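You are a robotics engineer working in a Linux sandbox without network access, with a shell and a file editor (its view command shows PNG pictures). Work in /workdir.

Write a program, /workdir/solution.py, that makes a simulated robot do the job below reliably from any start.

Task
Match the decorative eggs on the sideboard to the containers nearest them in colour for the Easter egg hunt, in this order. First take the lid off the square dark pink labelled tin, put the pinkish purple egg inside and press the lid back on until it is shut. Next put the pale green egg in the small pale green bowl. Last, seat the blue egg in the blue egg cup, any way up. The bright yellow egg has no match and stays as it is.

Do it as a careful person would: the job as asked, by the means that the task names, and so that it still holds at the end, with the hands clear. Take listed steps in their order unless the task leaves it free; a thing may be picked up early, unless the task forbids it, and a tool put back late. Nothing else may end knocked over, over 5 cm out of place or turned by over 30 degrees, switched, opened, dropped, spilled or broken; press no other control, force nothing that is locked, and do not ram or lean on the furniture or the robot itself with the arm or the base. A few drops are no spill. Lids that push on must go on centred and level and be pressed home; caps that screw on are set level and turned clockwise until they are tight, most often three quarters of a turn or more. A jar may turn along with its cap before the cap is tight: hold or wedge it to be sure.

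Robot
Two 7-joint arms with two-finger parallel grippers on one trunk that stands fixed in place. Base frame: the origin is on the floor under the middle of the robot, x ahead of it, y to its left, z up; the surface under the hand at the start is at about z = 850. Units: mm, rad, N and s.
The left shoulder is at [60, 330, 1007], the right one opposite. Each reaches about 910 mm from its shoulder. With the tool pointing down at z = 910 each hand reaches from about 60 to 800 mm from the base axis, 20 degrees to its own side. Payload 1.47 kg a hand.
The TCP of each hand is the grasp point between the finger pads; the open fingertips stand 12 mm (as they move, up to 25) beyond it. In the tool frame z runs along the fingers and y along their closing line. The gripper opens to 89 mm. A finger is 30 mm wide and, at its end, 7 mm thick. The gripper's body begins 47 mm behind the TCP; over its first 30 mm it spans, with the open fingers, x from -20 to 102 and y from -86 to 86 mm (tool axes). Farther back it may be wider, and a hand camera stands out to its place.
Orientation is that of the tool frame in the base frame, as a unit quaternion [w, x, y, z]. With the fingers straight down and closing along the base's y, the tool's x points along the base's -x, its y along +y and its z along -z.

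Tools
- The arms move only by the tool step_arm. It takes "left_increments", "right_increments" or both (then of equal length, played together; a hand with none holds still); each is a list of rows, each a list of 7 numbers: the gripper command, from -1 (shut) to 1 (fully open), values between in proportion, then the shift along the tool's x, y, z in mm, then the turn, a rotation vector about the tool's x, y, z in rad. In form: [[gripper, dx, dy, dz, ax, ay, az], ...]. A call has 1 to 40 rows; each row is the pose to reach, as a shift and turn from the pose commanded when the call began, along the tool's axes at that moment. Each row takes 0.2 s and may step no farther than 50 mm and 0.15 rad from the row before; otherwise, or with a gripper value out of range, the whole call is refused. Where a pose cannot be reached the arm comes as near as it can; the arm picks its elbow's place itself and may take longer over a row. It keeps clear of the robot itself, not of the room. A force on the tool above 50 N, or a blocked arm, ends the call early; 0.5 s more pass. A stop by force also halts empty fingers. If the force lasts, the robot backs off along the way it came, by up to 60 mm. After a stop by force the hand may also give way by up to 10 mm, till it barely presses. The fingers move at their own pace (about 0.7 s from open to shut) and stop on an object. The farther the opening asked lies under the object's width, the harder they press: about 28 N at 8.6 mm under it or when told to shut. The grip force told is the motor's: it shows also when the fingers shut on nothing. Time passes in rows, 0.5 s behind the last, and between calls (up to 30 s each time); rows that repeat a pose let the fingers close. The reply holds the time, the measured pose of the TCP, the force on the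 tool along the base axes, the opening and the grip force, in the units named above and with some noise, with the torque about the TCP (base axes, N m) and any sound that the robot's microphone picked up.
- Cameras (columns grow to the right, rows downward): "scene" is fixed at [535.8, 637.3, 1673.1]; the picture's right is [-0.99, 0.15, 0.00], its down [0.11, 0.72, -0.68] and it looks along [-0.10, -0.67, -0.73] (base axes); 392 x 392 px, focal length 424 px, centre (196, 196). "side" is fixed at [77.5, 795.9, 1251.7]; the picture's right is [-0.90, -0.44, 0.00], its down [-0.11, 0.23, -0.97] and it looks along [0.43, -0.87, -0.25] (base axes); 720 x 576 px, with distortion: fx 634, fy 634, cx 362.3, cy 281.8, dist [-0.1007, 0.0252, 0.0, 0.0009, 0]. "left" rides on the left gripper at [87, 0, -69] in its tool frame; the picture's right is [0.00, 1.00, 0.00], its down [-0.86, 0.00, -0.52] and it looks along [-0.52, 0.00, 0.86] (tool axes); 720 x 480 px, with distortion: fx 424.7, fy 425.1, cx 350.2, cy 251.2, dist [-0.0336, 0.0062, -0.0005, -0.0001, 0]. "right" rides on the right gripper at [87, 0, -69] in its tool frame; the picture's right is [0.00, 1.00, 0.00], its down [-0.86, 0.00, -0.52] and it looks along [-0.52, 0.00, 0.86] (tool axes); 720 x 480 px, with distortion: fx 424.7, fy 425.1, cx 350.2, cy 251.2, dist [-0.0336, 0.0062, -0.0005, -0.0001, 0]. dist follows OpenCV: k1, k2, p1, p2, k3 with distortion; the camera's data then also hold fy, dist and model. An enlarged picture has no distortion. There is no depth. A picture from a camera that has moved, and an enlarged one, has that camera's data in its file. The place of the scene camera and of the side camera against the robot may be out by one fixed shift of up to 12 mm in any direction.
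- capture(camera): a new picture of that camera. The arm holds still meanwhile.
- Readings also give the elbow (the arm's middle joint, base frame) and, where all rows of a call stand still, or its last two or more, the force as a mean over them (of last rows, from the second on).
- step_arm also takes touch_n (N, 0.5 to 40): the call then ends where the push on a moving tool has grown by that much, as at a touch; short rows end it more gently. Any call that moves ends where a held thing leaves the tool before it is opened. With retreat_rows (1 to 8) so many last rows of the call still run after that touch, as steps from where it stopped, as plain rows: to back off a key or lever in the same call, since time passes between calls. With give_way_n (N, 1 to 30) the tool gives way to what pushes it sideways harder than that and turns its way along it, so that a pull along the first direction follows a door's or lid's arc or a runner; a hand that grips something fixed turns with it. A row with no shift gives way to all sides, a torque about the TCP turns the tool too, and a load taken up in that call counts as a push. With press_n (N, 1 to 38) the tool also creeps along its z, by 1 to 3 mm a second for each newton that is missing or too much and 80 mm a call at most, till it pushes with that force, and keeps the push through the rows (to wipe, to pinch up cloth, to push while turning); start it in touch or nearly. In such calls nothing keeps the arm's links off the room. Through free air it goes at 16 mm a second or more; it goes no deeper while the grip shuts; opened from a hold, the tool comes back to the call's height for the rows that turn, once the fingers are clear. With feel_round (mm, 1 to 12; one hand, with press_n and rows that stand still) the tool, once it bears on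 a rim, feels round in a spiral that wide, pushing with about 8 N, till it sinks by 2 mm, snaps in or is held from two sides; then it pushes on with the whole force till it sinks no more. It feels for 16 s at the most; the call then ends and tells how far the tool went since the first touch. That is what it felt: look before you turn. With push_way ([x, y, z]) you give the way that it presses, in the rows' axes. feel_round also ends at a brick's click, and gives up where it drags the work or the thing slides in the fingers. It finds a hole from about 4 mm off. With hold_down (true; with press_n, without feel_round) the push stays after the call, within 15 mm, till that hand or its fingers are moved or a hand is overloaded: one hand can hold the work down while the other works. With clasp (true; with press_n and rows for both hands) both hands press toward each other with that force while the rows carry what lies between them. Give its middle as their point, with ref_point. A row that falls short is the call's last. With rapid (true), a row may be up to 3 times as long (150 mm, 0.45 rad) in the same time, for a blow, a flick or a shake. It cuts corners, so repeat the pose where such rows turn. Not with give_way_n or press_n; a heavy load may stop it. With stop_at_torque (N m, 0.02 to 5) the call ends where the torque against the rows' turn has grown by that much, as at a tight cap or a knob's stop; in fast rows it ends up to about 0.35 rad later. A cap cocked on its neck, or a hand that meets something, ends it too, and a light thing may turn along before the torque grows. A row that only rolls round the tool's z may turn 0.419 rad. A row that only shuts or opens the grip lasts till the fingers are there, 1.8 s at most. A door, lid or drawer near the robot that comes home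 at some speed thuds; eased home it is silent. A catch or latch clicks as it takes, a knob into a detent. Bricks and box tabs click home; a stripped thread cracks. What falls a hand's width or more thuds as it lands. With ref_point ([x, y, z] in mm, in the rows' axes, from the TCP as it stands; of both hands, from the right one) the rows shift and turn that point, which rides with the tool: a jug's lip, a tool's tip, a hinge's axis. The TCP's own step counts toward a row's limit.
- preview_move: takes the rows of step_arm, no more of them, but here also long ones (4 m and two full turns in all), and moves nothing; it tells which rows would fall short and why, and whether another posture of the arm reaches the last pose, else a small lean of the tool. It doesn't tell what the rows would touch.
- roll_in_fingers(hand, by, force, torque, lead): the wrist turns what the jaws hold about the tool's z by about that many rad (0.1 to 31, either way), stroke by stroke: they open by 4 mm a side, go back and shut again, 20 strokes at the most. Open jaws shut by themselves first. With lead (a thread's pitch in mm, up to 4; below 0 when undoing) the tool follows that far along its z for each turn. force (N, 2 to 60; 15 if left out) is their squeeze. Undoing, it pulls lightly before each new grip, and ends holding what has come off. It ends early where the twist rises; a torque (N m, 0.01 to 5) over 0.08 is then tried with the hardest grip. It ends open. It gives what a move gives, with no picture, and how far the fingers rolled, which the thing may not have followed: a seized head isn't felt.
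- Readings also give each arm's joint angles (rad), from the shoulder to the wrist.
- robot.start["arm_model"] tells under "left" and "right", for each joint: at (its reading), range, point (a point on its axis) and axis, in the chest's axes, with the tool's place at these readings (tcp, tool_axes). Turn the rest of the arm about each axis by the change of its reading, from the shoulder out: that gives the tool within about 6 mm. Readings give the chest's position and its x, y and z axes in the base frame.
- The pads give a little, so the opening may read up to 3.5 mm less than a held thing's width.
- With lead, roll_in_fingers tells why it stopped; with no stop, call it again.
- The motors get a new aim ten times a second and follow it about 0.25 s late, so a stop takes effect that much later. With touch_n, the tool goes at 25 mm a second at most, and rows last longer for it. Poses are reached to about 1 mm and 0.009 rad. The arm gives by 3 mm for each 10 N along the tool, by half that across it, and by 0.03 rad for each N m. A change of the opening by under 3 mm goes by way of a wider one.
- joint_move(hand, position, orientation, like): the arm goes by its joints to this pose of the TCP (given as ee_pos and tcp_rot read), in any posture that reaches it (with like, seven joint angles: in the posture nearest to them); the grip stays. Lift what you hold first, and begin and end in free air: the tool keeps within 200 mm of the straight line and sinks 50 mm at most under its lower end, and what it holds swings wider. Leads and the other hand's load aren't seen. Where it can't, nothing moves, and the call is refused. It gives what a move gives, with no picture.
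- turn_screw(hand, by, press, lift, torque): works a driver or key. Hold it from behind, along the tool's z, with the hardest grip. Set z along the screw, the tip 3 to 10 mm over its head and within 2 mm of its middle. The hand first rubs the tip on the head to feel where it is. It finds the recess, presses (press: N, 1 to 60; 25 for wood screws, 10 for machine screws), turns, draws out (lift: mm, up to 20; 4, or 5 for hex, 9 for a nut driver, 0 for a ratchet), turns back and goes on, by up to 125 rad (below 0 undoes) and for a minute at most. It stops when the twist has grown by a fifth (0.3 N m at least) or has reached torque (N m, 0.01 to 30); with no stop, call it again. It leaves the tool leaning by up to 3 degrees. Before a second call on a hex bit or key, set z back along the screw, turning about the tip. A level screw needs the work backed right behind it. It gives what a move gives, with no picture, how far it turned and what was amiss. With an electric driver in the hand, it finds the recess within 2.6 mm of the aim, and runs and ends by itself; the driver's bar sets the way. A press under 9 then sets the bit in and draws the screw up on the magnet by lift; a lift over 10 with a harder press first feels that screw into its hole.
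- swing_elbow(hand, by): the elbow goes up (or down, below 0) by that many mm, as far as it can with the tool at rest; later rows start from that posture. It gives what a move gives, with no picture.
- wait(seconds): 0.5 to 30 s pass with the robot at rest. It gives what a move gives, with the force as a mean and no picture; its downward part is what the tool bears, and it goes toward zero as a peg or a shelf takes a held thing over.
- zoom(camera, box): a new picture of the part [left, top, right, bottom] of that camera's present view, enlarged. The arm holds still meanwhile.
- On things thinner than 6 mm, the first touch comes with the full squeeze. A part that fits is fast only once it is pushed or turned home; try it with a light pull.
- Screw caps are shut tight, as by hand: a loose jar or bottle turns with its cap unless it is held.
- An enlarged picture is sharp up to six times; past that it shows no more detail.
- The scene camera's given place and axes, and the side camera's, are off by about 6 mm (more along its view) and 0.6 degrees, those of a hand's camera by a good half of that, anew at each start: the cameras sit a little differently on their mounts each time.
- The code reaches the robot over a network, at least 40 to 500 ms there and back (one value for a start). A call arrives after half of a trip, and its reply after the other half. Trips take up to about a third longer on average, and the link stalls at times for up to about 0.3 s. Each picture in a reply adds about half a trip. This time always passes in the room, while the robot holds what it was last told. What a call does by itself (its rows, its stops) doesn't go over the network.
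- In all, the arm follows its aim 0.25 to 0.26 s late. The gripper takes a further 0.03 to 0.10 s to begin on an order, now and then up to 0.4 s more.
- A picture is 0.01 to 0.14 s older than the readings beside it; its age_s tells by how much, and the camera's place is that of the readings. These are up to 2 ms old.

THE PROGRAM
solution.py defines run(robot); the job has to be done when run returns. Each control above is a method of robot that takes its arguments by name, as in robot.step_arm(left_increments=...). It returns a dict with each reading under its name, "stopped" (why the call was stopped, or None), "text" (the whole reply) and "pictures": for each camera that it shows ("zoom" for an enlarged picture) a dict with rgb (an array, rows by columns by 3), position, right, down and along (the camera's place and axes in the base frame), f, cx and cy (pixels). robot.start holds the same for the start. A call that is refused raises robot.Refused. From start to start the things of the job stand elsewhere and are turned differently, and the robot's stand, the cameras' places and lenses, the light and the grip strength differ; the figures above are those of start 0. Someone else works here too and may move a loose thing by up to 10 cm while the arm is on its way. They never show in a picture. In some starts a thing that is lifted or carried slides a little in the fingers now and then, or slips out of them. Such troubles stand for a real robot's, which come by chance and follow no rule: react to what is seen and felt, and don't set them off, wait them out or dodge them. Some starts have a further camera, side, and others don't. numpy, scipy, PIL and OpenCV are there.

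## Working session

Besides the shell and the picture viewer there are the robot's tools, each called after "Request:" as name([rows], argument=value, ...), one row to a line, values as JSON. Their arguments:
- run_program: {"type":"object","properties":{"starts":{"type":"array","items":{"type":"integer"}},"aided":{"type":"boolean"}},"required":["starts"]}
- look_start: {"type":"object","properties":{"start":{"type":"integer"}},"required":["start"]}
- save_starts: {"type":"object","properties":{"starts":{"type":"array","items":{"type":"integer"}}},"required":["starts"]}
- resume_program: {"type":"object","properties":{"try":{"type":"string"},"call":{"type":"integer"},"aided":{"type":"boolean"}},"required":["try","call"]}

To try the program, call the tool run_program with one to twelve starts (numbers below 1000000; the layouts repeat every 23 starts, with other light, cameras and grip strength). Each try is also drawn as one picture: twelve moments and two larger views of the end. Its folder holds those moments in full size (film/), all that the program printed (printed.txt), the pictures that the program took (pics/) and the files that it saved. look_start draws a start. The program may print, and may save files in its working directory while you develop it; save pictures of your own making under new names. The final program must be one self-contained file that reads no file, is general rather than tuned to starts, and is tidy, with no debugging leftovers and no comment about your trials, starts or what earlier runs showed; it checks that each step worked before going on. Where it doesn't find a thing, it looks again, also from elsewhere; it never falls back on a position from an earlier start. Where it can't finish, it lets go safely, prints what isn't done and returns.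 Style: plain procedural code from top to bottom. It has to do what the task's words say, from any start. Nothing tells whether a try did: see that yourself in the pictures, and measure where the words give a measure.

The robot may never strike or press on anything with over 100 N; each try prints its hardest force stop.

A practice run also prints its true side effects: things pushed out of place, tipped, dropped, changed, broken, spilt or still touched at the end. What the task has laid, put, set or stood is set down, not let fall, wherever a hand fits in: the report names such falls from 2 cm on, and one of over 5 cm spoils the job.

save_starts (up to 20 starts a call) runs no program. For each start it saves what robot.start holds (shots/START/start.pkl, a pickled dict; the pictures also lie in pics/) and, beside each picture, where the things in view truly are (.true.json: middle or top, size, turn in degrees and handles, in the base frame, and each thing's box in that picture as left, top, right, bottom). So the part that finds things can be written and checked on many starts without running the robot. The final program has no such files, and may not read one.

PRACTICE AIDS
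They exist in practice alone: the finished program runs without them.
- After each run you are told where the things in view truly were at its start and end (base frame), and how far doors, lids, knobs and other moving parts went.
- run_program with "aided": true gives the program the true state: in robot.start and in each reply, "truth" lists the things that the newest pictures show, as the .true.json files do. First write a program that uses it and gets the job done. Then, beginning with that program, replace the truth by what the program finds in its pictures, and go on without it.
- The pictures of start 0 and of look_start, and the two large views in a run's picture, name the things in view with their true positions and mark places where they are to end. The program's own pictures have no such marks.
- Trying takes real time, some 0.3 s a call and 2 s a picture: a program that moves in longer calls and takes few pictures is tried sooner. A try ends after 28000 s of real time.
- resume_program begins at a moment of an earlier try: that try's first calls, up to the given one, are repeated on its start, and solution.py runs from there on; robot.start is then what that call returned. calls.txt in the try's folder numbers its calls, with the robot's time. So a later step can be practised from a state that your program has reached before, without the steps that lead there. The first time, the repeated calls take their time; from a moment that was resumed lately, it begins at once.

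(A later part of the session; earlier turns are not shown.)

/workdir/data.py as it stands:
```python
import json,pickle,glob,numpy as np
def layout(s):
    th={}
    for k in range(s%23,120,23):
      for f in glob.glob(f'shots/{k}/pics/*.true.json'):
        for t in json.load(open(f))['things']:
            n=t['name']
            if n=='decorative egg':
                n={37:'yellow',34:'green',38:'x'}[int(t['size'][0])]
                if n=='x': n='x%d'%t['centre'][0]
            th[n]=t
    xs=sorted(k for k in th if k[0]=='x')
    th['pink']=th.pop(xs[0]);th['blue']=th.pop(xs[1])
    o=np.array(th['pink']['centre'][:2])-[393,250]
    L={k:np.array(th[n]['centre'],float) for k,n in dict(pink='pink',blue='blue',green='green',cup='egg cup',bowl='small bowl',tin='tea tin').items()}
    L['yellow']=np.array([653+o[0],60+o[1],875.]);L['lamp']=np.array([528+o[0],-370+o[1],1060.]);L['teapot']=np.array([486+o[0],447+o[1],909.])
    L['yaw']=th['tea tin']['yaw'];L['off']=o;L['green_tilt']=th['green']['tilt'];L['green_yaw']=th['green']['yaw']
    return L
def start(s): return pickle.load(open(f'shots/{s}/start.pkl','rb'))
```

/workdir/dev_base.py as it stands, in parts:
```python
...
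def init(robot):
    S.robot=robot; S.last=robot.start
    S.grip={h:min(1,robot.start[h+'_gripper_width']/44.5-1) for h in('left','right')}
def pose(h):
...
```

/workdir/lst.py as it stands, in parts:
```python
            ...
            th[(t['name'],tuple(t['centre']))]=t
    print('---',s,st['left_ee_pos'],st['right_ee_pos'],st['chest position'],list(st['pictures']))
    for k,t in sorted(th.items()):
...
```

View /workdir/view/a.jpg

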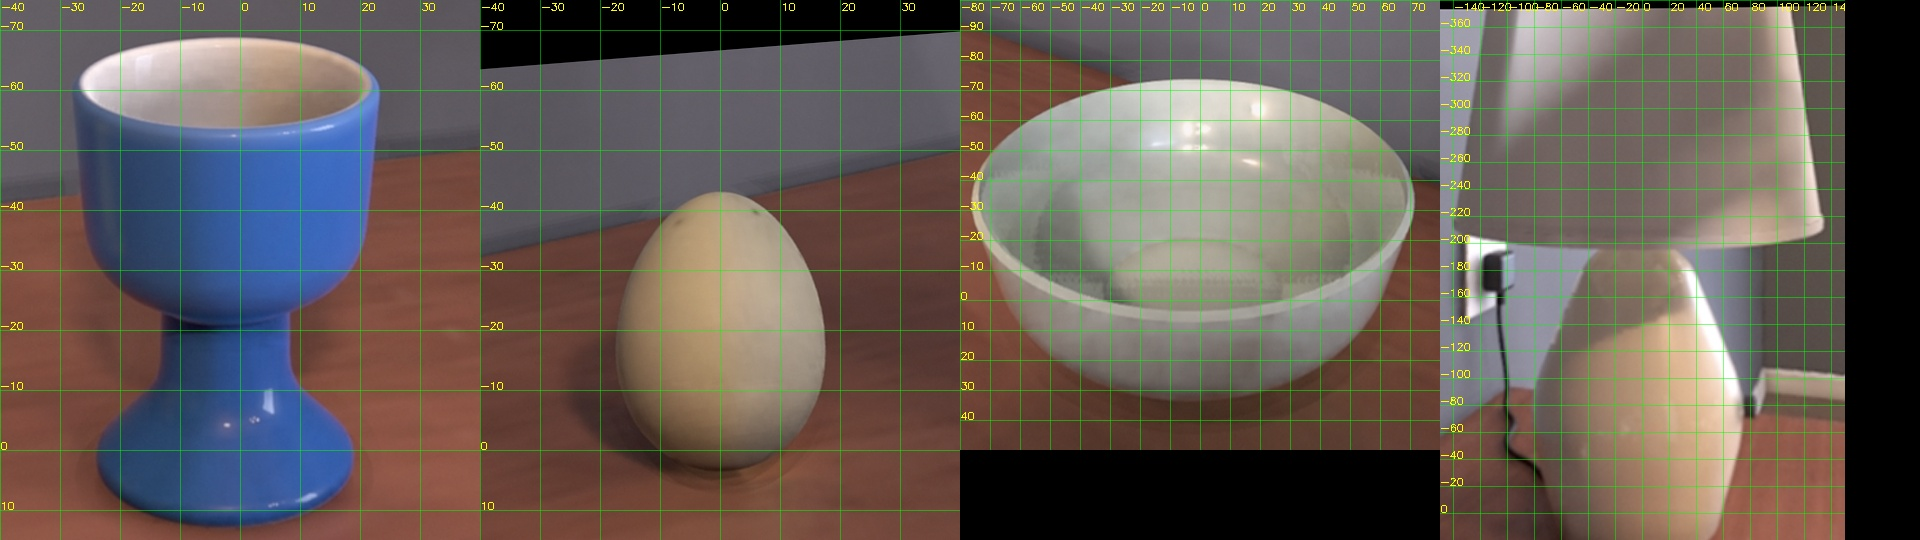

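```bash
cd /workdir
mkdir -p src; cat > src/1_head.py <<'E'
"""Match the decorative eggs to their containers.

The left hand holds the tin while the right hand pulls the lid off and keeps it. The left hand
lowers the pink egg into the tin, the right hand presses the lid home, and the left hand then sets
the green egg in the bowl and stands the blue egg in the egg cup.

Things are found by fitting their outlines to the pictures of the hand cameras. Every move is first
simulated with a model of the arm and checked against what was found. Units: mm, rad, N.
"""
import itertools

import cv2
import numpy as np
from scipy.spatial.distance import cdist
from scipy.spatial.transform import Rotation

HANDS = ("left", "right")
UP = np.array([0.0, 0.0, 1.0])
TABLE = 850.0
TABLE_DEPTH = 420.0
OPEN = 89.0
TIN_WIDTH, TIN_HEIGHT = 74.0, 113.0
LID_WIDTH, LID_HEIGHT, LID_SEAT = 82.0, 18.0, 98.0
CUP_HEIGHT = 62.0
BOWL_FLOOR = 6.0
EGGS = {"pink": (37.5, 50.0), "blue": (37.5, 50.0), "green": (33.0, 44.0), "yellow": (36.0, 50.0)}
BLUNT_SHARE = 0.43

# Round things as stacks of convex pieces, each a list of (radius, height).
PROFILES = {
    "lamp": [[(60, 0), (78, 90), (35, 200)], [(130, 220), (105, 420)]],
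    "teapot": [[(45, 0), (66, 30), (70, 58), (62, 92), (42, 116)]],
    "bowl": [[(32, 0), (46, 8), (61, 25), (69, 46)]],
    "cup": [[(21, 0), (21, 2), (10, 13)], [(10, 13), (10, 26)], [(10, 26), (18, 31), (23, 39), (25, 62)]],
}

link = {}     # the robot, its last readings and the place of the wall
arms = {}     # per hand: kinematic model, commanded pose, opening, camera mount and load
things = {}   # name -> place [x, y, z, yaw, tilt] of its foot (an egg: of its widest part)


class Trouble(Exception):
    """A step went wrong; it may be tried again from a fresh look."""


# ---------------------------------------------------------------- geometry

def turn(vector):
    return Rotation.from_rotvec(vector).as_matrix()


def heading(azimuth):
    return np.array([np.cos(azimuth), np.sin(azimuth), 0.0])


def wrap(angle, period=2 * np.pi):
    return (angle + period / 2) % period - period / 2


def attitude(place):
    """Axes of a thing: its z leans by the tilt towards the yaw."""
    cy, sy, ct, st = np.cos(place[3]), np.sin(place[3]), np.cos(place[4]), np.sin(place[4])
    return np.array([[cy * ct, -sy, cy * st], [sy * ct, cy, sy * st], [-st, 0.0, ct]])


def fingertip(opening):
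    """How far the fingertips stand beyond the TCP; they swing forward as they shut."""
    return np.sqrt(55.0 ** 2 - (opening / 2 - 9.0) ** 2) - 30.0


def round_piece(profile, count=20):
    angles = np.linspace(0, 2 * np.pi, count, endpoint=False)
    return np.array([[r * np.cos(a), r * np.sin(a), z] for r, z in profile for a in angles])


def square_piece(width, corner, heights):
    points = [(width / 2 - corner) * np.sqrt(2) * heading(np.pi / 4 + k * np.pi / 2)
              + corner * heading(k * np.pi / 2 + a) + z * UP
              for z in heights for k in range(4) for a in np.linspace(0, np.pi / 2, 5)]
    return np.array(points)


def egg_piece(width, length):
    profile = [(width / 2 * np.cos(a), length * np.sin(a) * (BLUNT_SHARE if a < 0 else 1 - BLUNT_SHARE))
               for a in np.linspace(-1.45, 1.45, 13)]
    return round_piece(profile, 16)


SHAPES = {name: [round_piece(piece) for piece in pieces] for name, pieces in PROFILES.items()}
SHAPES.update({name: [egg_piece(*size)] for name, size in EGGS.items()})
SHAPES["lid"] = [np.vstack([square_piece(LID_WIDTH, 15, [0, LID_HEIGHT - 3]),
                            square_piece(LID_WIDTH - 5, 13, [LID_HEIGHT])])]
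SHAPES["open tin"] = [square_piece(TIN_WIDTH, 12, [0, TIN_HEIGHT])]
SHAPES["shut tin"] = [square_piece(TIN_WIDTH, 12, [0, LID_SEAT]), SHAPES["lid"][0] + LID_SEAT * UP]


def pieces_at(name, place):
    return [place[:3] + piece @ attitude(place).T for piece in SHAPES[name]]


def resting_places(name, x, y):
    """The ways in which a thing can rest on the sideboard at x, y."""
    if name in EGGS:
        width, length = EGGS[name]
        lying = [[x, y, TABLE + width / 2, yaw, np.pi / 2] for yaw in np.arange(8) * np.pi / 4]
        return np.array([[x, y, TABLE + BLUNT_SHARE * length, 0.0, 0.0]] + lying)
    yaws = [0.0] if name in PROFILES else np.arange(6) * np.pi / 12
    return np.array([[x, y, TABLE, yaw, 0.0] for yaw in yaws])

E
cat > src/2_vision.py <<'E'

# ---------------------------------------------------------------- seeing

LENS = np.array([86.6, 0.0, -68.6])
LENS_AXES = np.array([[0, 1, 0], [-0.8563, 0, -0.5165], [-0.5165, 0, 0.8563]])
MOUNT_PLAY = np.array([3.0, 3.0, 6.0, 0.005, 0.005, 0.005])
# Outline edges of a finger, as (x, y beyond the pad, z from the tip): from, to, number of samples.
FINGER_EDGES = [((15, 2, -1.3), (15, 6, -1.3), 6), ((10, 0, -1.3), (-11, 0, -1.3), 16),
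                ((-14.3, 0, -5), (-14.3, 0, -22), 12), ((15, 7.6, -2), (15, 7.6, -10), 8),
                ((9, 13.1, -15), (9, 13.1, -30), 10)]


def straighten(picture):
    """The picture without lens distortion, and its centre."""
    centre = np.array([picture["cx"], picture["cy"]]) - 0.5
    matrices = [np.array([[picture["f"], 0, centre[0]], [0, fy, centre[1]], [0, 0, 1]])
                for fy in (picture.get("fy", picture["f"]), picture["f"])]
    distortion = np.array(picture.get("dist", np.zeros(5)), float)
    return cv2.undistort(np.ascontiguousarray(picture["rgb"]), matrices[0], distortion, None, matrices[1]), centre


def fit_mount(picture, opening):
    """Shift and turn of a hand camera on its mount, from the fingers' edges; and how well they fit."""
    rgb, centre = straighten(picture)
    image = np.log(cv2.GaussianBlur(rgb.astype(np.float32), (0, 0), 1.0) + 15)
    slopes = [cv2.Sobel(image, -1, 1 - k, k, ksize=1) / 2 for k in (0, 1)]
    finger = np.vstack([np.linspace(a, b, n) for a, b, n in FINGER_EDGES]) + [0, opening / 2, fingertip(opening)]
    along = np.vstack([np.tile(np.subtract(b, a), (n, 1)) for a, b, n in FINGER_EDGES])
    points = (np.vstack([finger, finger * [1, -1, 1]]) - LENS) @ LENS_AXES.T
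    along = np.vstack([along, along * [1, -1, 1]]) @ LENS_AXES.T

    def pixels(local, mount):
        local = (local - mount[:3]) @ turn(mount[3:])
        return centre + picture["f"] * local[:, :2] / local[:, 2:]

    mount = np.zeros(6)
    normals = (pixels(points + 0.01 * along, mount) - pixels(points, mount))[:, ::-1] * [1, -1]
    normals /= np.linalg.norm(normals, axis=1, keepdims=True)

    def contrast(where):
        dx, dy = (cv2.remap(slope, where.astype(np.float32), None, cv2.INTER_LINEAR) for slope in slopes)
        return np.linalg.norm(dx * normals[:, :1] + dy * normals[:, 1:], axis=-1)

    # Each finger is first found by itself; then all edges pull on the mount together.
    shifts = np.array(list(itertools.product(range(-90, 91, 3), range(-70, 71, 3))))
    scores = np.minimum(contrast(pixels(points, mount) + shifts[:, None]), 0.03).reshape(len(shifts), 2, -1).mean(2)
    seen = pixels(points, mount) + np.repeat(shifts[scores.argmax(0)], len(finger), axis=0)
    weights = np.full(len(points), 0.1)
    for reach in (0, 0, 0, 6, 4, 3, 2, 2):
        now = pixels(points, mount)
        errors = ((seen - now) * normals).sum(1)
        if reach:
            offsets = np.arange(-reach, reach + 0.01, 0.1)
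            strength = contrast(now + offsets[:, None, None] * normals)
            errors = offsets[strength.argmax(0)]
            weights = np.minimum(strength.max(0) / 0.05, 1) / (1 + (3 * errors / reach) ** 2)
        jacobian = np.column_stack([((pixels(points, mount + step) - now) * normals).sum(1) / step.sum()
                                    for step in np.diag(MOUNT_PLAY / 100)])
        stiffness = jacobian.T @ (jacobian * weights[:, None]) + np.diag(MOUNT_PLAY ** -2)
        mount = mount + np.linalg.solve(stiffness, jacobian.T @ (weights * errors) - mount / MOUNT_PLAY ** 2)
    return mount, weights.reshape(2, -1).mean(1).min()


def project(view, points):
    local = (points - view["position"]) @ view["axes"].T
    return view["centre"] + view["f"] * local[..., :2] / np.maximum(local[..., 2:], 10.0)


def sample(mask, pixels):
    """Values of a mask at these pixels; 0 outside the picture."""
    columns, rows = np.round(pixels).astype(int).reshape(-1, 2).T
    inside = (columns >= 0) & (columns < mask.shape[1]) & (rows >= 0) & (rows < mask.shape[0])
    return np.where(inside, mask[rows * inside, columns * inside], 0).reshape(pixels.shape[:-1])


def outline(view, pieces, border=0.0):
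    """The silhouette of convex pieces as a mask, its window in the picture and its size in pixels."""
    hulls = [cv2.convexHull(project(view, piece).astype(np.float32))[:, 0] for piece in pieces]
    corners = np.vstack(hulls)
    size = np.sqrt(cv2.contourArea(cv2.convexHull(corners)))
    limit = view["wood"].shape[::-1]
    low = np.clip(corners.min(0) - border * size - 1, 0, limit).astype(int)
    high = np.clip(corners.max(0) + border * size + 2, 0, limit).astype(int)
    mask = np.zeros((high - low)[::-1], np.uint8)
    for hull in hulls if mask.size else []:
        cv2.fillConvexPoly(mask, np.round((hull - low) * 16).astype(np.int32), 1, shift=4)
    return mask, np.s_[low[1]:high[1], low[0]:high[0]], size


def cover(view, pieces, grow=3):
    """A mask of the whole picture that covers these pieces, and a few pixels more."""
    whole = np.zeros(view["wood"].shape, np.uint8)
    mask, window, _ = outline(view, pieces)
    whole[window] = mask
    return cv2.dilate(whole, np.ones((2 * grow + 1, 2 * grow + 1), np.uint8)) > 0


def sort_colours(rgb):
    """Masks of the wood and of each thing's colours. The wood is the reference for the colour cast."""
    red, green, blue = cv2.split(np.log(cv2.GaussianBlur(rgb.astype(np.float32), (0, 0), 0.8) + 4))
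    tint, warmth, light = red + 0.8 * blue - 1.8 * green, red - blue, (red + green + blue) / 3
    reference = (warmth > 0.6) & (tint > 0.18) & (blue < green - 0.12) & (light > 3.3)
    if reference.mean() > 0.02:
        tint, warmth = tint - np.median(tint[reference]) + 0.36, warmth - np.median(warmth[reference]) + 0.83
    light = light - (np.median(light[reference]) if reference.any() else 4.25)
    rose = (tint > 0.52) & (warmth > 0.1)
    cream = (tint > -0.2) & (tint < 0.17) & (warmth > 0.08) & (warmth < 0.8) & (light > 0.1)
    return {
        "wood": (tint > 0.17) & (tint < 0.48) & (warmth > 0.5),
        "grey": (abs(tint - 0.08) < 0.12) & (abs(warmth + 0.06) < 0.16) & (light < 0.55),
        "lamp": cream, "teapot": cream, "lid": rose, "shut tin": rose, "open tin": rose,
        "bowl": (tint > -0.3) & (tint < 0.05) & (abs(warmth - 0.2) < 0.35) & (light > -0.3),
        "cup": (warmth < -0.4) & (light < 0.9),
        "pink": (tint > 0.18) & (tint < 0.52) & (abs(warmth - 0.05) < 0.4) & (light > 0),
        "blue": (abs(tint - 0.03) < 0.15) & (abs(warmth + 0.1) < 0.28) & (light > 0.1),
        "green": (tint > -0.3) & (tint < 0.14) & (warmth > 0.06) & (warmth < 0.85) & (light > -0.3),
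        "yellow": (tint < -0.2) & (warmth > 0.65),
    }


def make_view(hand, picture):
    """A picture of a hand camera, ready for measuring: true camera pose, colours and the fingers' place."""
    rgb, centre = straighten(picture)
    mount, opening = arms[hand]["mount"], link["readings"][hand + "_gripper_width"]
    axes = np.array([picture["right"], picture["down"], picture["along"]], float)
    view = {"rgb": rgb, "centre": centre, "f": picture["f"], "axes": turn(mount[3:]).T @ axes,
            "position": picture["position"] + mount[:3] @ axes, **sort_colours(rgb)}
    view["tool axes"] = axes.T @ LENS_AXES
    view["tool"] = picture["position"] - view["tool axes"] @ LENS
    tip, pad = fingertip(opening), opening / 2
    boxes = [list(itertools.product((-16, 16), (side * (pad + near), side * (pad + far)), (tip - back, tip - front)))
             for side in (-1, 1) for near, far, back, front in ((0, 8, 42, 0), (5, 15, 42, 10), (2, 45, 60, 38))]
    view["fingers"] = cover(view, [view["tool"] + np.array(box) @ view["tool axes"].T for box in boxes])
    return view


def find_wall(views):
    """The x at which the sideboard's wood ends at the wall, or None."""
    xs = np.arange(500.0, 1000.0, 2.0)
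    points = np.stack(np.broadcast_arrays(xs[:, None], np.arange(-400.0, 400.0, 5.0), TABLE), axis=-1)
    votes = sum((sample(view["wood"], project(view, points - [10, 0, 0])).astype(float)
                 * sample(view["grey"] & ~view["fingers"], project(view, points + [10, 0, 0]))).sum(1)
                for view in views)
    return float(np.median(xs[votes > 0.7 * votes.max()])) if votes.max() >= 20 else None


def evidence(view, name):
    """Per pixel: 1 for the thing's colour, -1 for the bare sideboard or wall, else 0; and what is hidden."""
    hidden = view["fingers"].copy()
    for other, place in things.items():
        if other != name and not (other in EGGS and name not in EGGS and other not in held_things()):
            hidden |= cover(view, pieces_at(other, place))
    behind = np.array([[x, y, TABLE] for x in (link["wall"], 1e5) for y in (-1e4, 1e4)])
    return view[name].astype(np.float32) - view["wood"], hidden


def held_things():
    return [arms[hand]["load"] for hand in HANDS if arms[hand]["load"]]
E
cat > t_mount.py <<'E'
import numpy as np
exec(open('src/1_head.py').read()+open('src/2_vision.py').read())
from data import *
import time,pickle
R={};t=time.time()
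for s in range(100):
    st=start(s)
    for h in HANDS: R[s,h]=fit_mount(st['pictures'][h],st[h+'_gripper_width'])
print((time.time()-t)/200)
pickle.dump(R,open('mounts.pkl','wb'))
M=np.array([r[0] for r in R.values()]);print(M.mean(0).round(4),M.std(0).round(4),abs(M).max(0).round(4))
for k in sorted(R,key=lambda k:R[k][1])[:8]: print(k,R[k][0].round(3),R[k][1].round(2))
E
python3 t_mount.py
```

```text
0.0339231538772583
[-0.0336  0.1776  0.0179  0.0002  0.0008  0.0016] [2.2754e+00 1.9672e+00 4.3978e+00 1.7000e-03 2.3000e-03 7.3000e-03] [8.78800e+00 5.88230e+00 1.97433e+01 4.30000e-03 1.17000e-02 5.72000e-02]
(32, 'right') [-2.1950e+00 -1.2730e+00  1.7427e+01 -1.0000e-03 -5.0000e-03 -9.0000e-03] 0.09
(69, 'right') [-2.32   5.408  7.352  0.     0.01   0.044] 0.09
(1, 'left') [-8.7880e+00  3.7640e+00  1.9743e+01 -1.0000e-03  5.0000e-03  3.0000e-02] 0.12
(87, 'right') [-4.687  5.882  9.366 -0.     0.012  0.057] 0.13
(82, 'right') [-5.147e+00 -1.318e+00 -7.775e+00  4.000e-03 -5.000e-03 -1.500e-02] 0.2
(92, 'right') [9.890e-01 5.350e+00 4.988e+00 1.000e-03 8.000e-03 4.300e-02] 0.28
(34, 'right') [1.531e+00 2.262e+00 6.888e+00 3.000e-03 4.000e-03 1.800e-02] 0.32
(60, 'left') [-6.1300e-01 -2.1710e+00  1.0786e+01 -1.0000e-03  2.0000e-03  4.0000e-03] 0.35
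```

```bash
cd /workdir; ls -la . src
```

```text
.:
total 108
drwxr-xr-x   8 agent agent  4096 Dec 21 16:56 .
drwxr-xr-x  22 root  root   4096 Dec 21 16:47 ..
-rw-r--r--   1 agent agent  1238 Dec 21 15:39 camutil.py
-rw-r--r--   1 agent agent  1035 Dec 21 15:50 data.py
-rw-r--r--   1 agent agent  3179 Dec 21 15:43 dev_base.py
-rw-r--r--   1 agent agent  1889 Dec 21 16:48 exp.py
-rw-r--r--   1 agent agent  3874 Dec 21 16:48 fcal.py
-rw-r--r--   1 agent agent  1712 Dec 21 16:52 iktest.py
-rw-r--r--   1 agent agent   568 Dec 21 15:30 lst.py
-rw-r--r--   1 agent agent   354 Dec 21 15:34 mm.py
-rw-r--r--   1 agent agent   829 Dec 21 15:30 mont.py
-rw-r--r--   1 agent agent 21144 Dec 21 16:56 mounts.pkl
drwxr-xr-x   2 agent agent  4096 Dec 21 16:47 pics
drwxr-xr-x   8 agent agent  4096 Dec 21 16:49 runs
drwxr-xr-x 102 agent agent  4096 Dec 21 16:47 shots
-rw-r--r--   1 agent agent  5068 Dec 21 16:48 solution.py
drwxr-xr-x   2 agent agent  4096 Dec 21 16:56 src
drwxr-xr-x   3 agent agent  4096 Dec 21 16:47 start0
-rw-r--r--   1 agent agent   518 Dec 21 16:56 t_mount.py
drwxr-xr-x   2 agent agent  4096 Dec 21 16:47 view

src:
total 28
drwxr-xr-x 2 agent agent 4096 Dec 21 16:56 .
drwxr-xr-x 8 agent agent 4096 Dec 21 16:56 ..
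-rw-r--r-- 1 agent agent 4298 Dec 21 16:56 1_head.py
-rw-r--r-- 1 agent agent 8913 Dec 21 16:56 2_vision.py
```

```bash
cd /workdir; cat src/1_head.py; echo ------; cat src/2_vision.py
```

```text
"""Match the decorative eggs to their containers.

The left hand holds the tin while the right hand pulls the lid off and keeps it. The left hand
lowers the pink egg into the tin, the right hand presses the lid home, and the left hand then sets
the green egg in the bowl and stands the blue egg in the egg cup.

Things are found by fitting their outlines to the pictures of the hand cameras. Every move is first
simulated with a model of the arm and checked against what was found. Units: mm, rad, N.
"""
import itertools

import cv2
import numpy as np
from scipy.spatial.distance import cdist
from scipy.spatial.transform import Rotation

HANDS = ("left", "right")
UP = np.array([0.0, 0.0, 1.0])
TABLE = 850.0
TABLE_DEPTH = 420.0
OPEN = 89.0
TIN_WIDTH, TIN_HEIGHT = 74.0, 113.0
LID_WIDTH, LID_HEIGHT, LID_SEAT = 82.0, 18.0, 98.0
CUP_HEIGHT = 62.0
BOWL_FLOOR = 6.0
EGGS = {"pink": (37.5, 50.0), "blue": (37.5, 50.0), "green": (33.0, 44.0), "yellow": (36.0, 50.0)}
BLUNT_SHARE = 0.43

# Round things as stacks of convex pieces, each a list of (radius, height).
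PROFILES = {
    "lamp": [[(60, 0), (78, 90), (35, 200)], [(130, 220), (105, 420)]],
    "teapot": [[(45, 0), (66, 30), (70, 58), (62, 92), (42, 116)]],
    "bowl": [[(32, 0), (46, 8), (61, 25), (69, 46)]],
    "cup": [[(21, 0), (21, 2), (10, 13)], [(10, 13), (10, 26)], [(10, 26), (18, 31), (23, 39), (25, 62)]],
}

link = {}     # the robot, its last readings and the place of the wall
arms = {}     # per hand: kinematic model, commanded pose, opening, camera mount and load
things = {}   # name -> place [x, y, z, yaw, tilt] of its foot (an egg: of its widest part)


class Trouble(Exception):
    """A step went wrong; it may be tried again from a fresh look."""


# ---------------------------------------------------------------- geometry

def turn(vector):
    return Rotation.from_rotvec(vector).as_matrix()


def heading(azimuth):
    return np.array([np.cos(azimuth), np.sin(azimuth), 0.0])


def wrap(angle, period=2 * np.pi):
    return (angle + period / 2) % period - period / 2


def attitude(place):
    """Axes of a thing: its z leans by the tilt towards the yaw."""
    cy, sy, ct, st = np.cos(place[3]), np.sin(place[3]), np.cos(place[4]), np.sin(place[4])
    return np.array([[cy * ct, -sy, cy * st], [sy * ct, cy, sy * st], [-st, 0.0, ct]])


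def fingertip(opening):
    """How far the fingertips stand beyond the TCP; they swing forward as they shut."""
    return np.sqrt(55.0 ** 2 - (opening / 2 - 9.0) ** 2) - 30.0


def round_piece(profile, count=20):
    angles = np.linspace(0, 2 * np.pi, count, endpoint=False)
    return np.array([[r * np.cos(a), r * np.sin(a), z] for r, z in profile for a in angles])


def square_piece(width, corner, heights):
    points = [(width / 2 - corner) * np.sqrt(2) * heading(np.pi / 4 + k * np.pi / 2)
              + corner * heading(k * np.pi / 2 + a) + z * UP
              for z in heights for k in range(4) for a in np.linspace(0, np.pi / 2, 5)]
    return np.array(points)


def egg_piece(width, length):
    profile = [(width / 2 * np.cos(a), length * np.sin(a) * (BLUNT_SHARE if a < 0 else 1 - BLUNT_SHARE))
               for a in np.linspace(-1.45, 1.45, 13)]
    return round_piece(profile, 16)


SHAPES = {name: [round_piece(piece) for piece in pieces] for name, pieces in PROFILES.items()}
SHAPES.update({name: [egg_piece(*size)] for name, size in EGGS.items()})
SHAPES["lid"] = [np.vstack([square_piece(LID_WIDTH, 15, [0, LID_HEIGHT - 3]),
                            square_piece(LID_WIDTH - 5, 13, [LID_HEIGHT])])]
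SHAPES["open tin"] = [square_piece(TIN_WIDTH, 12, [0, TIN_HEIGHT])]
SHAPES["shut tin"] = [square_piece(TIN_WIDTH, 12, [0, LID_SEAT]), SHAPES["lid"][0] + LID_SEAT * UP]


def pieces_at(name, place):
    return [place[:3] + piece @ attitude(place).T for piece in SHAPES[name]]


def resting_places(name, x, y):
    """The ways in which a thing can rest on the sideboard at x, y."""
    if name in EGGS:
        width, length = EGGS[name]
        lying = [[x, y, TABLE + width / 2, yaw, np.pi / 2] for yaw in np.arange(8) * np.pi / 4]
        return np.array([[x, y, TABLE + BLUNT_SHARE * length, 0.0, 0.0]] + lying)
    yaws = [0.0] if name in PROFILES else np.arange(6) * np.pi / 12
    return np.array([[x, y, TABLE, yaw, 0.0] for yaw in yaws])

------

# ---------------------------------------------------------------- seeing

LENS = np.array([86.6, 0.0, -68.6])
LENS_AXES = np.array([[0, 1, 0], [-0.8563, 0, -0.5165], [-0.5165, 0, 0.8563]])
MOUNT_PLAY = np.array([3.0, 3.0, 6.0, 0.005, 0.005, 0.005])
# Outline edges of a finger, as (x, y beyond the pad, z from the tip): from, to, number of samples.
FINGER_EDGES = [((15, 2, -1.3), (15, 6, -1.3), 6), ((10, 0, -1.3), (-11, 0, -1.3), 16),
                ((-14.3, 0, -5), (-14.3, 0, -22), 12), ((15, 7.6, -2), (15, 7.6, -10), 8),
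                ((9, 13.1, -15), (9, 13.1, -30), 10)]


def straighten(picture):
    """The picture without lens distortion, and its centre."""
    centre = np.array([picture["cx"], picture["cy"]]) - 0.5
    matrices = [np.array([[picture["f"], 0, centre[0]], [0, fy, centre[1]], [0, 0, 1]])
                for fy in (picture.get("fy", picture["f"]), picture["f"])]
    distortion = np.array(picture.get("dist", np.zeros(5)), float)
    return cv2.undistort(np.ascontiguousarray(picture["rgb"]), matrices[0], distortion, None, matrices[1]), centre


def fit_mount(picture, opening):
    """Shift and turn of a hand camera on its mount, from the fingers' edges; and how well they fit."""
    rgb, centre = straighten(picture)
    image = np.log(cv2.GaussianBlur(rgb.astype(np.float32), (0, 0), 1.0) + 15)
    slopes = [cv2.Sobel(image, -1, 1 - k, k, ksize=1) / 2 for k in (0, 1)]
    finger = np.vstack([np.linspace(a, b, n) for a, b, n in FINGER_EDGES]) + [0, opening / 2, fingertip(opening)]
    along = np.vstack([np.tile(np.subtract(b, a), (n, 1)) for a, b, n in FINGER_EDGES])
    points = (np.vstack([finger, finger * [1, -1, 1]]) - LENS) @ LENS_AXES.T
    along = np.vstack([along, along * [1, -1, 1]]) @ LENS_AXES.T

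    def pixels(local, mount):
        local = (local - mount[:3]) @ turn(mount[3:])
        return centre + picture["f"] * local[:, :2] / local[:, 2:]

    mount = np.zeros(6)
    normals = (pixels(points + 0.01 * along, mount) - pixels(points, mount))[:, ::-1] * [1, -1]
    normals /= np.linalg.norm(normals, axis=1, keepdims=True)

    def contrast(where):
        dx, dy = (cv2.remap(slope, where.astype(np.float32), None, cv2.INTER_LINEAR) for slope in slopes)
        return np.linalg.norm(dx * normals[:, :1] + dy * normals[:, 1:], axis=-1)

    # Each finger is first found by itself; then all edges pull on the mount together.
    shifts = np.array(list(itertools.product(range(-90, 91, 3), range(-70, 71, 3))))
    scores = np.minimum(contrast(pixels(points, mount) + shifts[:, None]), 0.03).reshape(len(shifts), 2, -1).mean(2)
    seen = pixels(points, mount) + np.repeat(shifts[scores.argmax(0)], len(finger), axis=0)
    weights = np.full(len(points), 0.1)
    for reach in (0, 0, 0, 6, 4, 3, 2, 2):
        now = pixels(points, mount)
        errors = ((seen - now) * normals).sum(1)
        if reach:
            offsets = np.arange(-reach, reach + 0.01, 0.1)
            strength = contrast(now + offsets[:, None, None] * normals)
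            errors = offsets[strength.argmax(0)]
            weights = np.minimum(strength.max(0) / 0.05, 1) / (1 + (3 * errors / reach) ** 2)
        jacobian = np.column_stack([((pixels(points, mount + step) - now) * normals).sum(1) / step.sum()
                                    for step in np.diag(MOUNT_PLAY / 100)])
        stiffness = jacobian.T @ (jacobian * weights[:, None]) + np.diag(MOUNT_PLAY ** -2)
        mount = mount + np.linalg.solve(stiffness, jacobian.T @ (weights * errors) - mount / MOUNT_PLAY ** 2)
    return mount, weights.reshape(2, -1).mean(1).min()


def project(view, points):
    local = (points - view["position"]) @ view["axes"].T
    return view["centre"] + view["f"] * local[..., :2] / np.maximum(local[..., 2:], 10.0)


def sample(mask, pixels):
    """Values of a mask at these pixels; 0 outside the picture."""
    columns, rows = np.round(pixels).astype(int).reshape(-1, 2).T
    inside = (columns >= 0) & (columns < mask.shape[1]) & (rows >= 0) & (rows < mask.shape[0])
    return np.where(inside, mask[rows * inside, columns * inside], 0).reshape(pixels.shape[:-1])


def outline(view, pieces, border=0.0):
    """The silhouette of convex pieces as a mask, its window in the picture and its size in pixels."""
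    hulls = [cv2.convexHull(project(view, piece).astype(np.float32))[:, 0] for piece in pieces]
    corners = np.vstack(hulls)
    size = np.sqrt(cv2.contourArea(cv2.convexHull(corners)))
    limit = view["wood"].shape[::-1]
    low = np.clip(corners.min(0) - border * size - 1, 0, limit).astype(int)
    high = np.clip(corners.max(0) + border * size + 2, 0, limit).astype(int)
    mask = np.zeros((high - low)[::-1], np.uint8)
    for hull in hulls if mask.size else []:
        cv2.fillConvexPoly(mask, np.round((hull - low) * 16).astype(np.int32), 1, shift=4)
    return mask, np.s_[low[1]:high[1], low[0]:high[0]], size


def cover(view, pieces, grow=3):
    """A mask of the whole picture that covers these pieces, and a few pixels more."""
    whole = np.zeros(view["wood"].shape, np.uint8)
    mask, window, _ = outline(view, pieces)
    whole[window] = mask
    return cv2.dilate(whole, np.ones((2 * grow + 1, 2 * grow + 1), np.uint8)) > 0


def sort_colours(rgb):
    """Masks of the wood and of each thing's colours. The wood is the reference for the colour cast."""
    red, green, blue = cv2.split(np.log(cv2.GaussianBlur(rgb.astype(np.float32), (0, 0), 0.8) + 4))
    tint, warmth, light = red + 0.8 * blue - 1.8 * green, red - blue, (red + green + blue) / 3
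    reference = (warmth > 0.6) & (tint > 0.18) & (blue < green - 0.12) & (light > 3.3)
    if reference.mean() > 0.02:
        tint, warmth = tint - np.median(tint[reference]) + 0.36, warmth - np.median(warmth[reference]) + 0.83
    light = light - (np.median(light[reference]) if reference.any() else 4.25)
    rose = (tint > 0.52) & (warmth > 0.1)
    cream = (tint > -0.2) & (tint < 0.17) & (warmth > 0.08) & (warmth < 0.8) & (light > 0.1)
    return {
        "wood": (tint > 0.17) & (tint < 0.48) & (warmth > 0.5),
        "grey": (abs(tint - 0.08) < 0.12) & (abs(warmth + 0.06) < 0.16) & (light < 0.55),
        "lamp": cream, "teapot": cream, "lid": rose, "shut tin": rose, "open tin": rose,
        "bowl": (tint > -0.3) & (tint < 0.05) & (abs(warmth - 0.2) < 0.35) & (light > -0.3),
        "cup": (warmth < -0.4) & (light < 0.9),
        "pink": (tint > 0.18) & (tint < 0.52) & (abs(warmth - 0.05) < 0.4) & (light > 0),
        "blue": (abs(tint - 0.03) < 0.15) & (abs(warmth + 0.1) < 0.28) & (light > 0.1),
        "green": (tint > -0.3) & (tint < 0.14) & (warmth > 0.06) & (warmth < 0.85) & (light > -0.3),
        "yellow": (tint < -0.2) & (warmth > 0.65),
    }


def make_view(hand, picture):
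    """A picture of a hand camera, ready for measuring: true camera pose, colours and the fingers' place."""
    rgb, centre = straighten(picture)
    mount, opening = arms[hand]["mount"], link["readings"][hand + "_gripper_width"]
    axes = np.array([picture["right"], picture["down"], picture["along"]], float)
    view = {"rgb": rgb, "centre": centre, "f": picture["f"], "axes": turn(mount[3:]).T @ axes,
            "position": picture["position"] + mount[:3] @ axes, **sort_colours(rgb)}
    view["tool axes"] = axes.T @ LENS_AXES
    view["tool"] = picture["position"] - view["tool axes"] @ LENS
    tip, pad = fingertip(opening), opening / 2
    boxes = [list(itertools.product((-16, 16), (side * (pad + near), side * (pad + far)), (tip - back, tip - front)))
             for side in (-1, 1) for near, far, back, front in ((0, 8, 42, 0), (5, 15, 42, 10), (2, 45, 60, 38))]
    view["fingers"] = cover(view, [view["tool"] + np.array(box) @ view["tool axes"].T for box in boxes])
    return view


def find_wall(views):
    """The x at which the sideboard's wood ends at the wall, or None."""
    xs = np.arange(500.0, 1000.0, 2.0)
    points = np.stack(np.broadcast_arrays(xs[:, None], np.arange(-400.0, 400.0, 5.0), TABLE), axis=-1)
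    votes = sum((sample(view["wood"], project(view, points - [10, 0, 0])).astype(float)
                 * sample(view["grey"] & ~view["fingers"], project(view, points + [10, 0, 0]))).sum(1)
                for view in views)
    return float(np.median(xs[votes > 0.7 * votes.max()])) if votes.max() >= 20 else None


def evidence(view, name):
    """Per pixel: 1 for the thing's colour, -1 for the bare sideboard or wall, else 0; and what is hidden."""
    hidden = view["fingers"].copy()
    for other, place in things.items():
        if other != name and not (other in EGGS and name not in EGGS and other not in held_things()):
            hidden |= cover(view, pieces_at(other, place))
    behind = np.array([[x, y, TABLE] for x in (link["wall"], 1e5) for y in (-1e4, 1e4)])
    return view[name].astype(np.float32) - view["wood"], hidden


def held_things():
    return [arms[hand]["load"] for hand in HANDS if arms[hand]["load"]]
```

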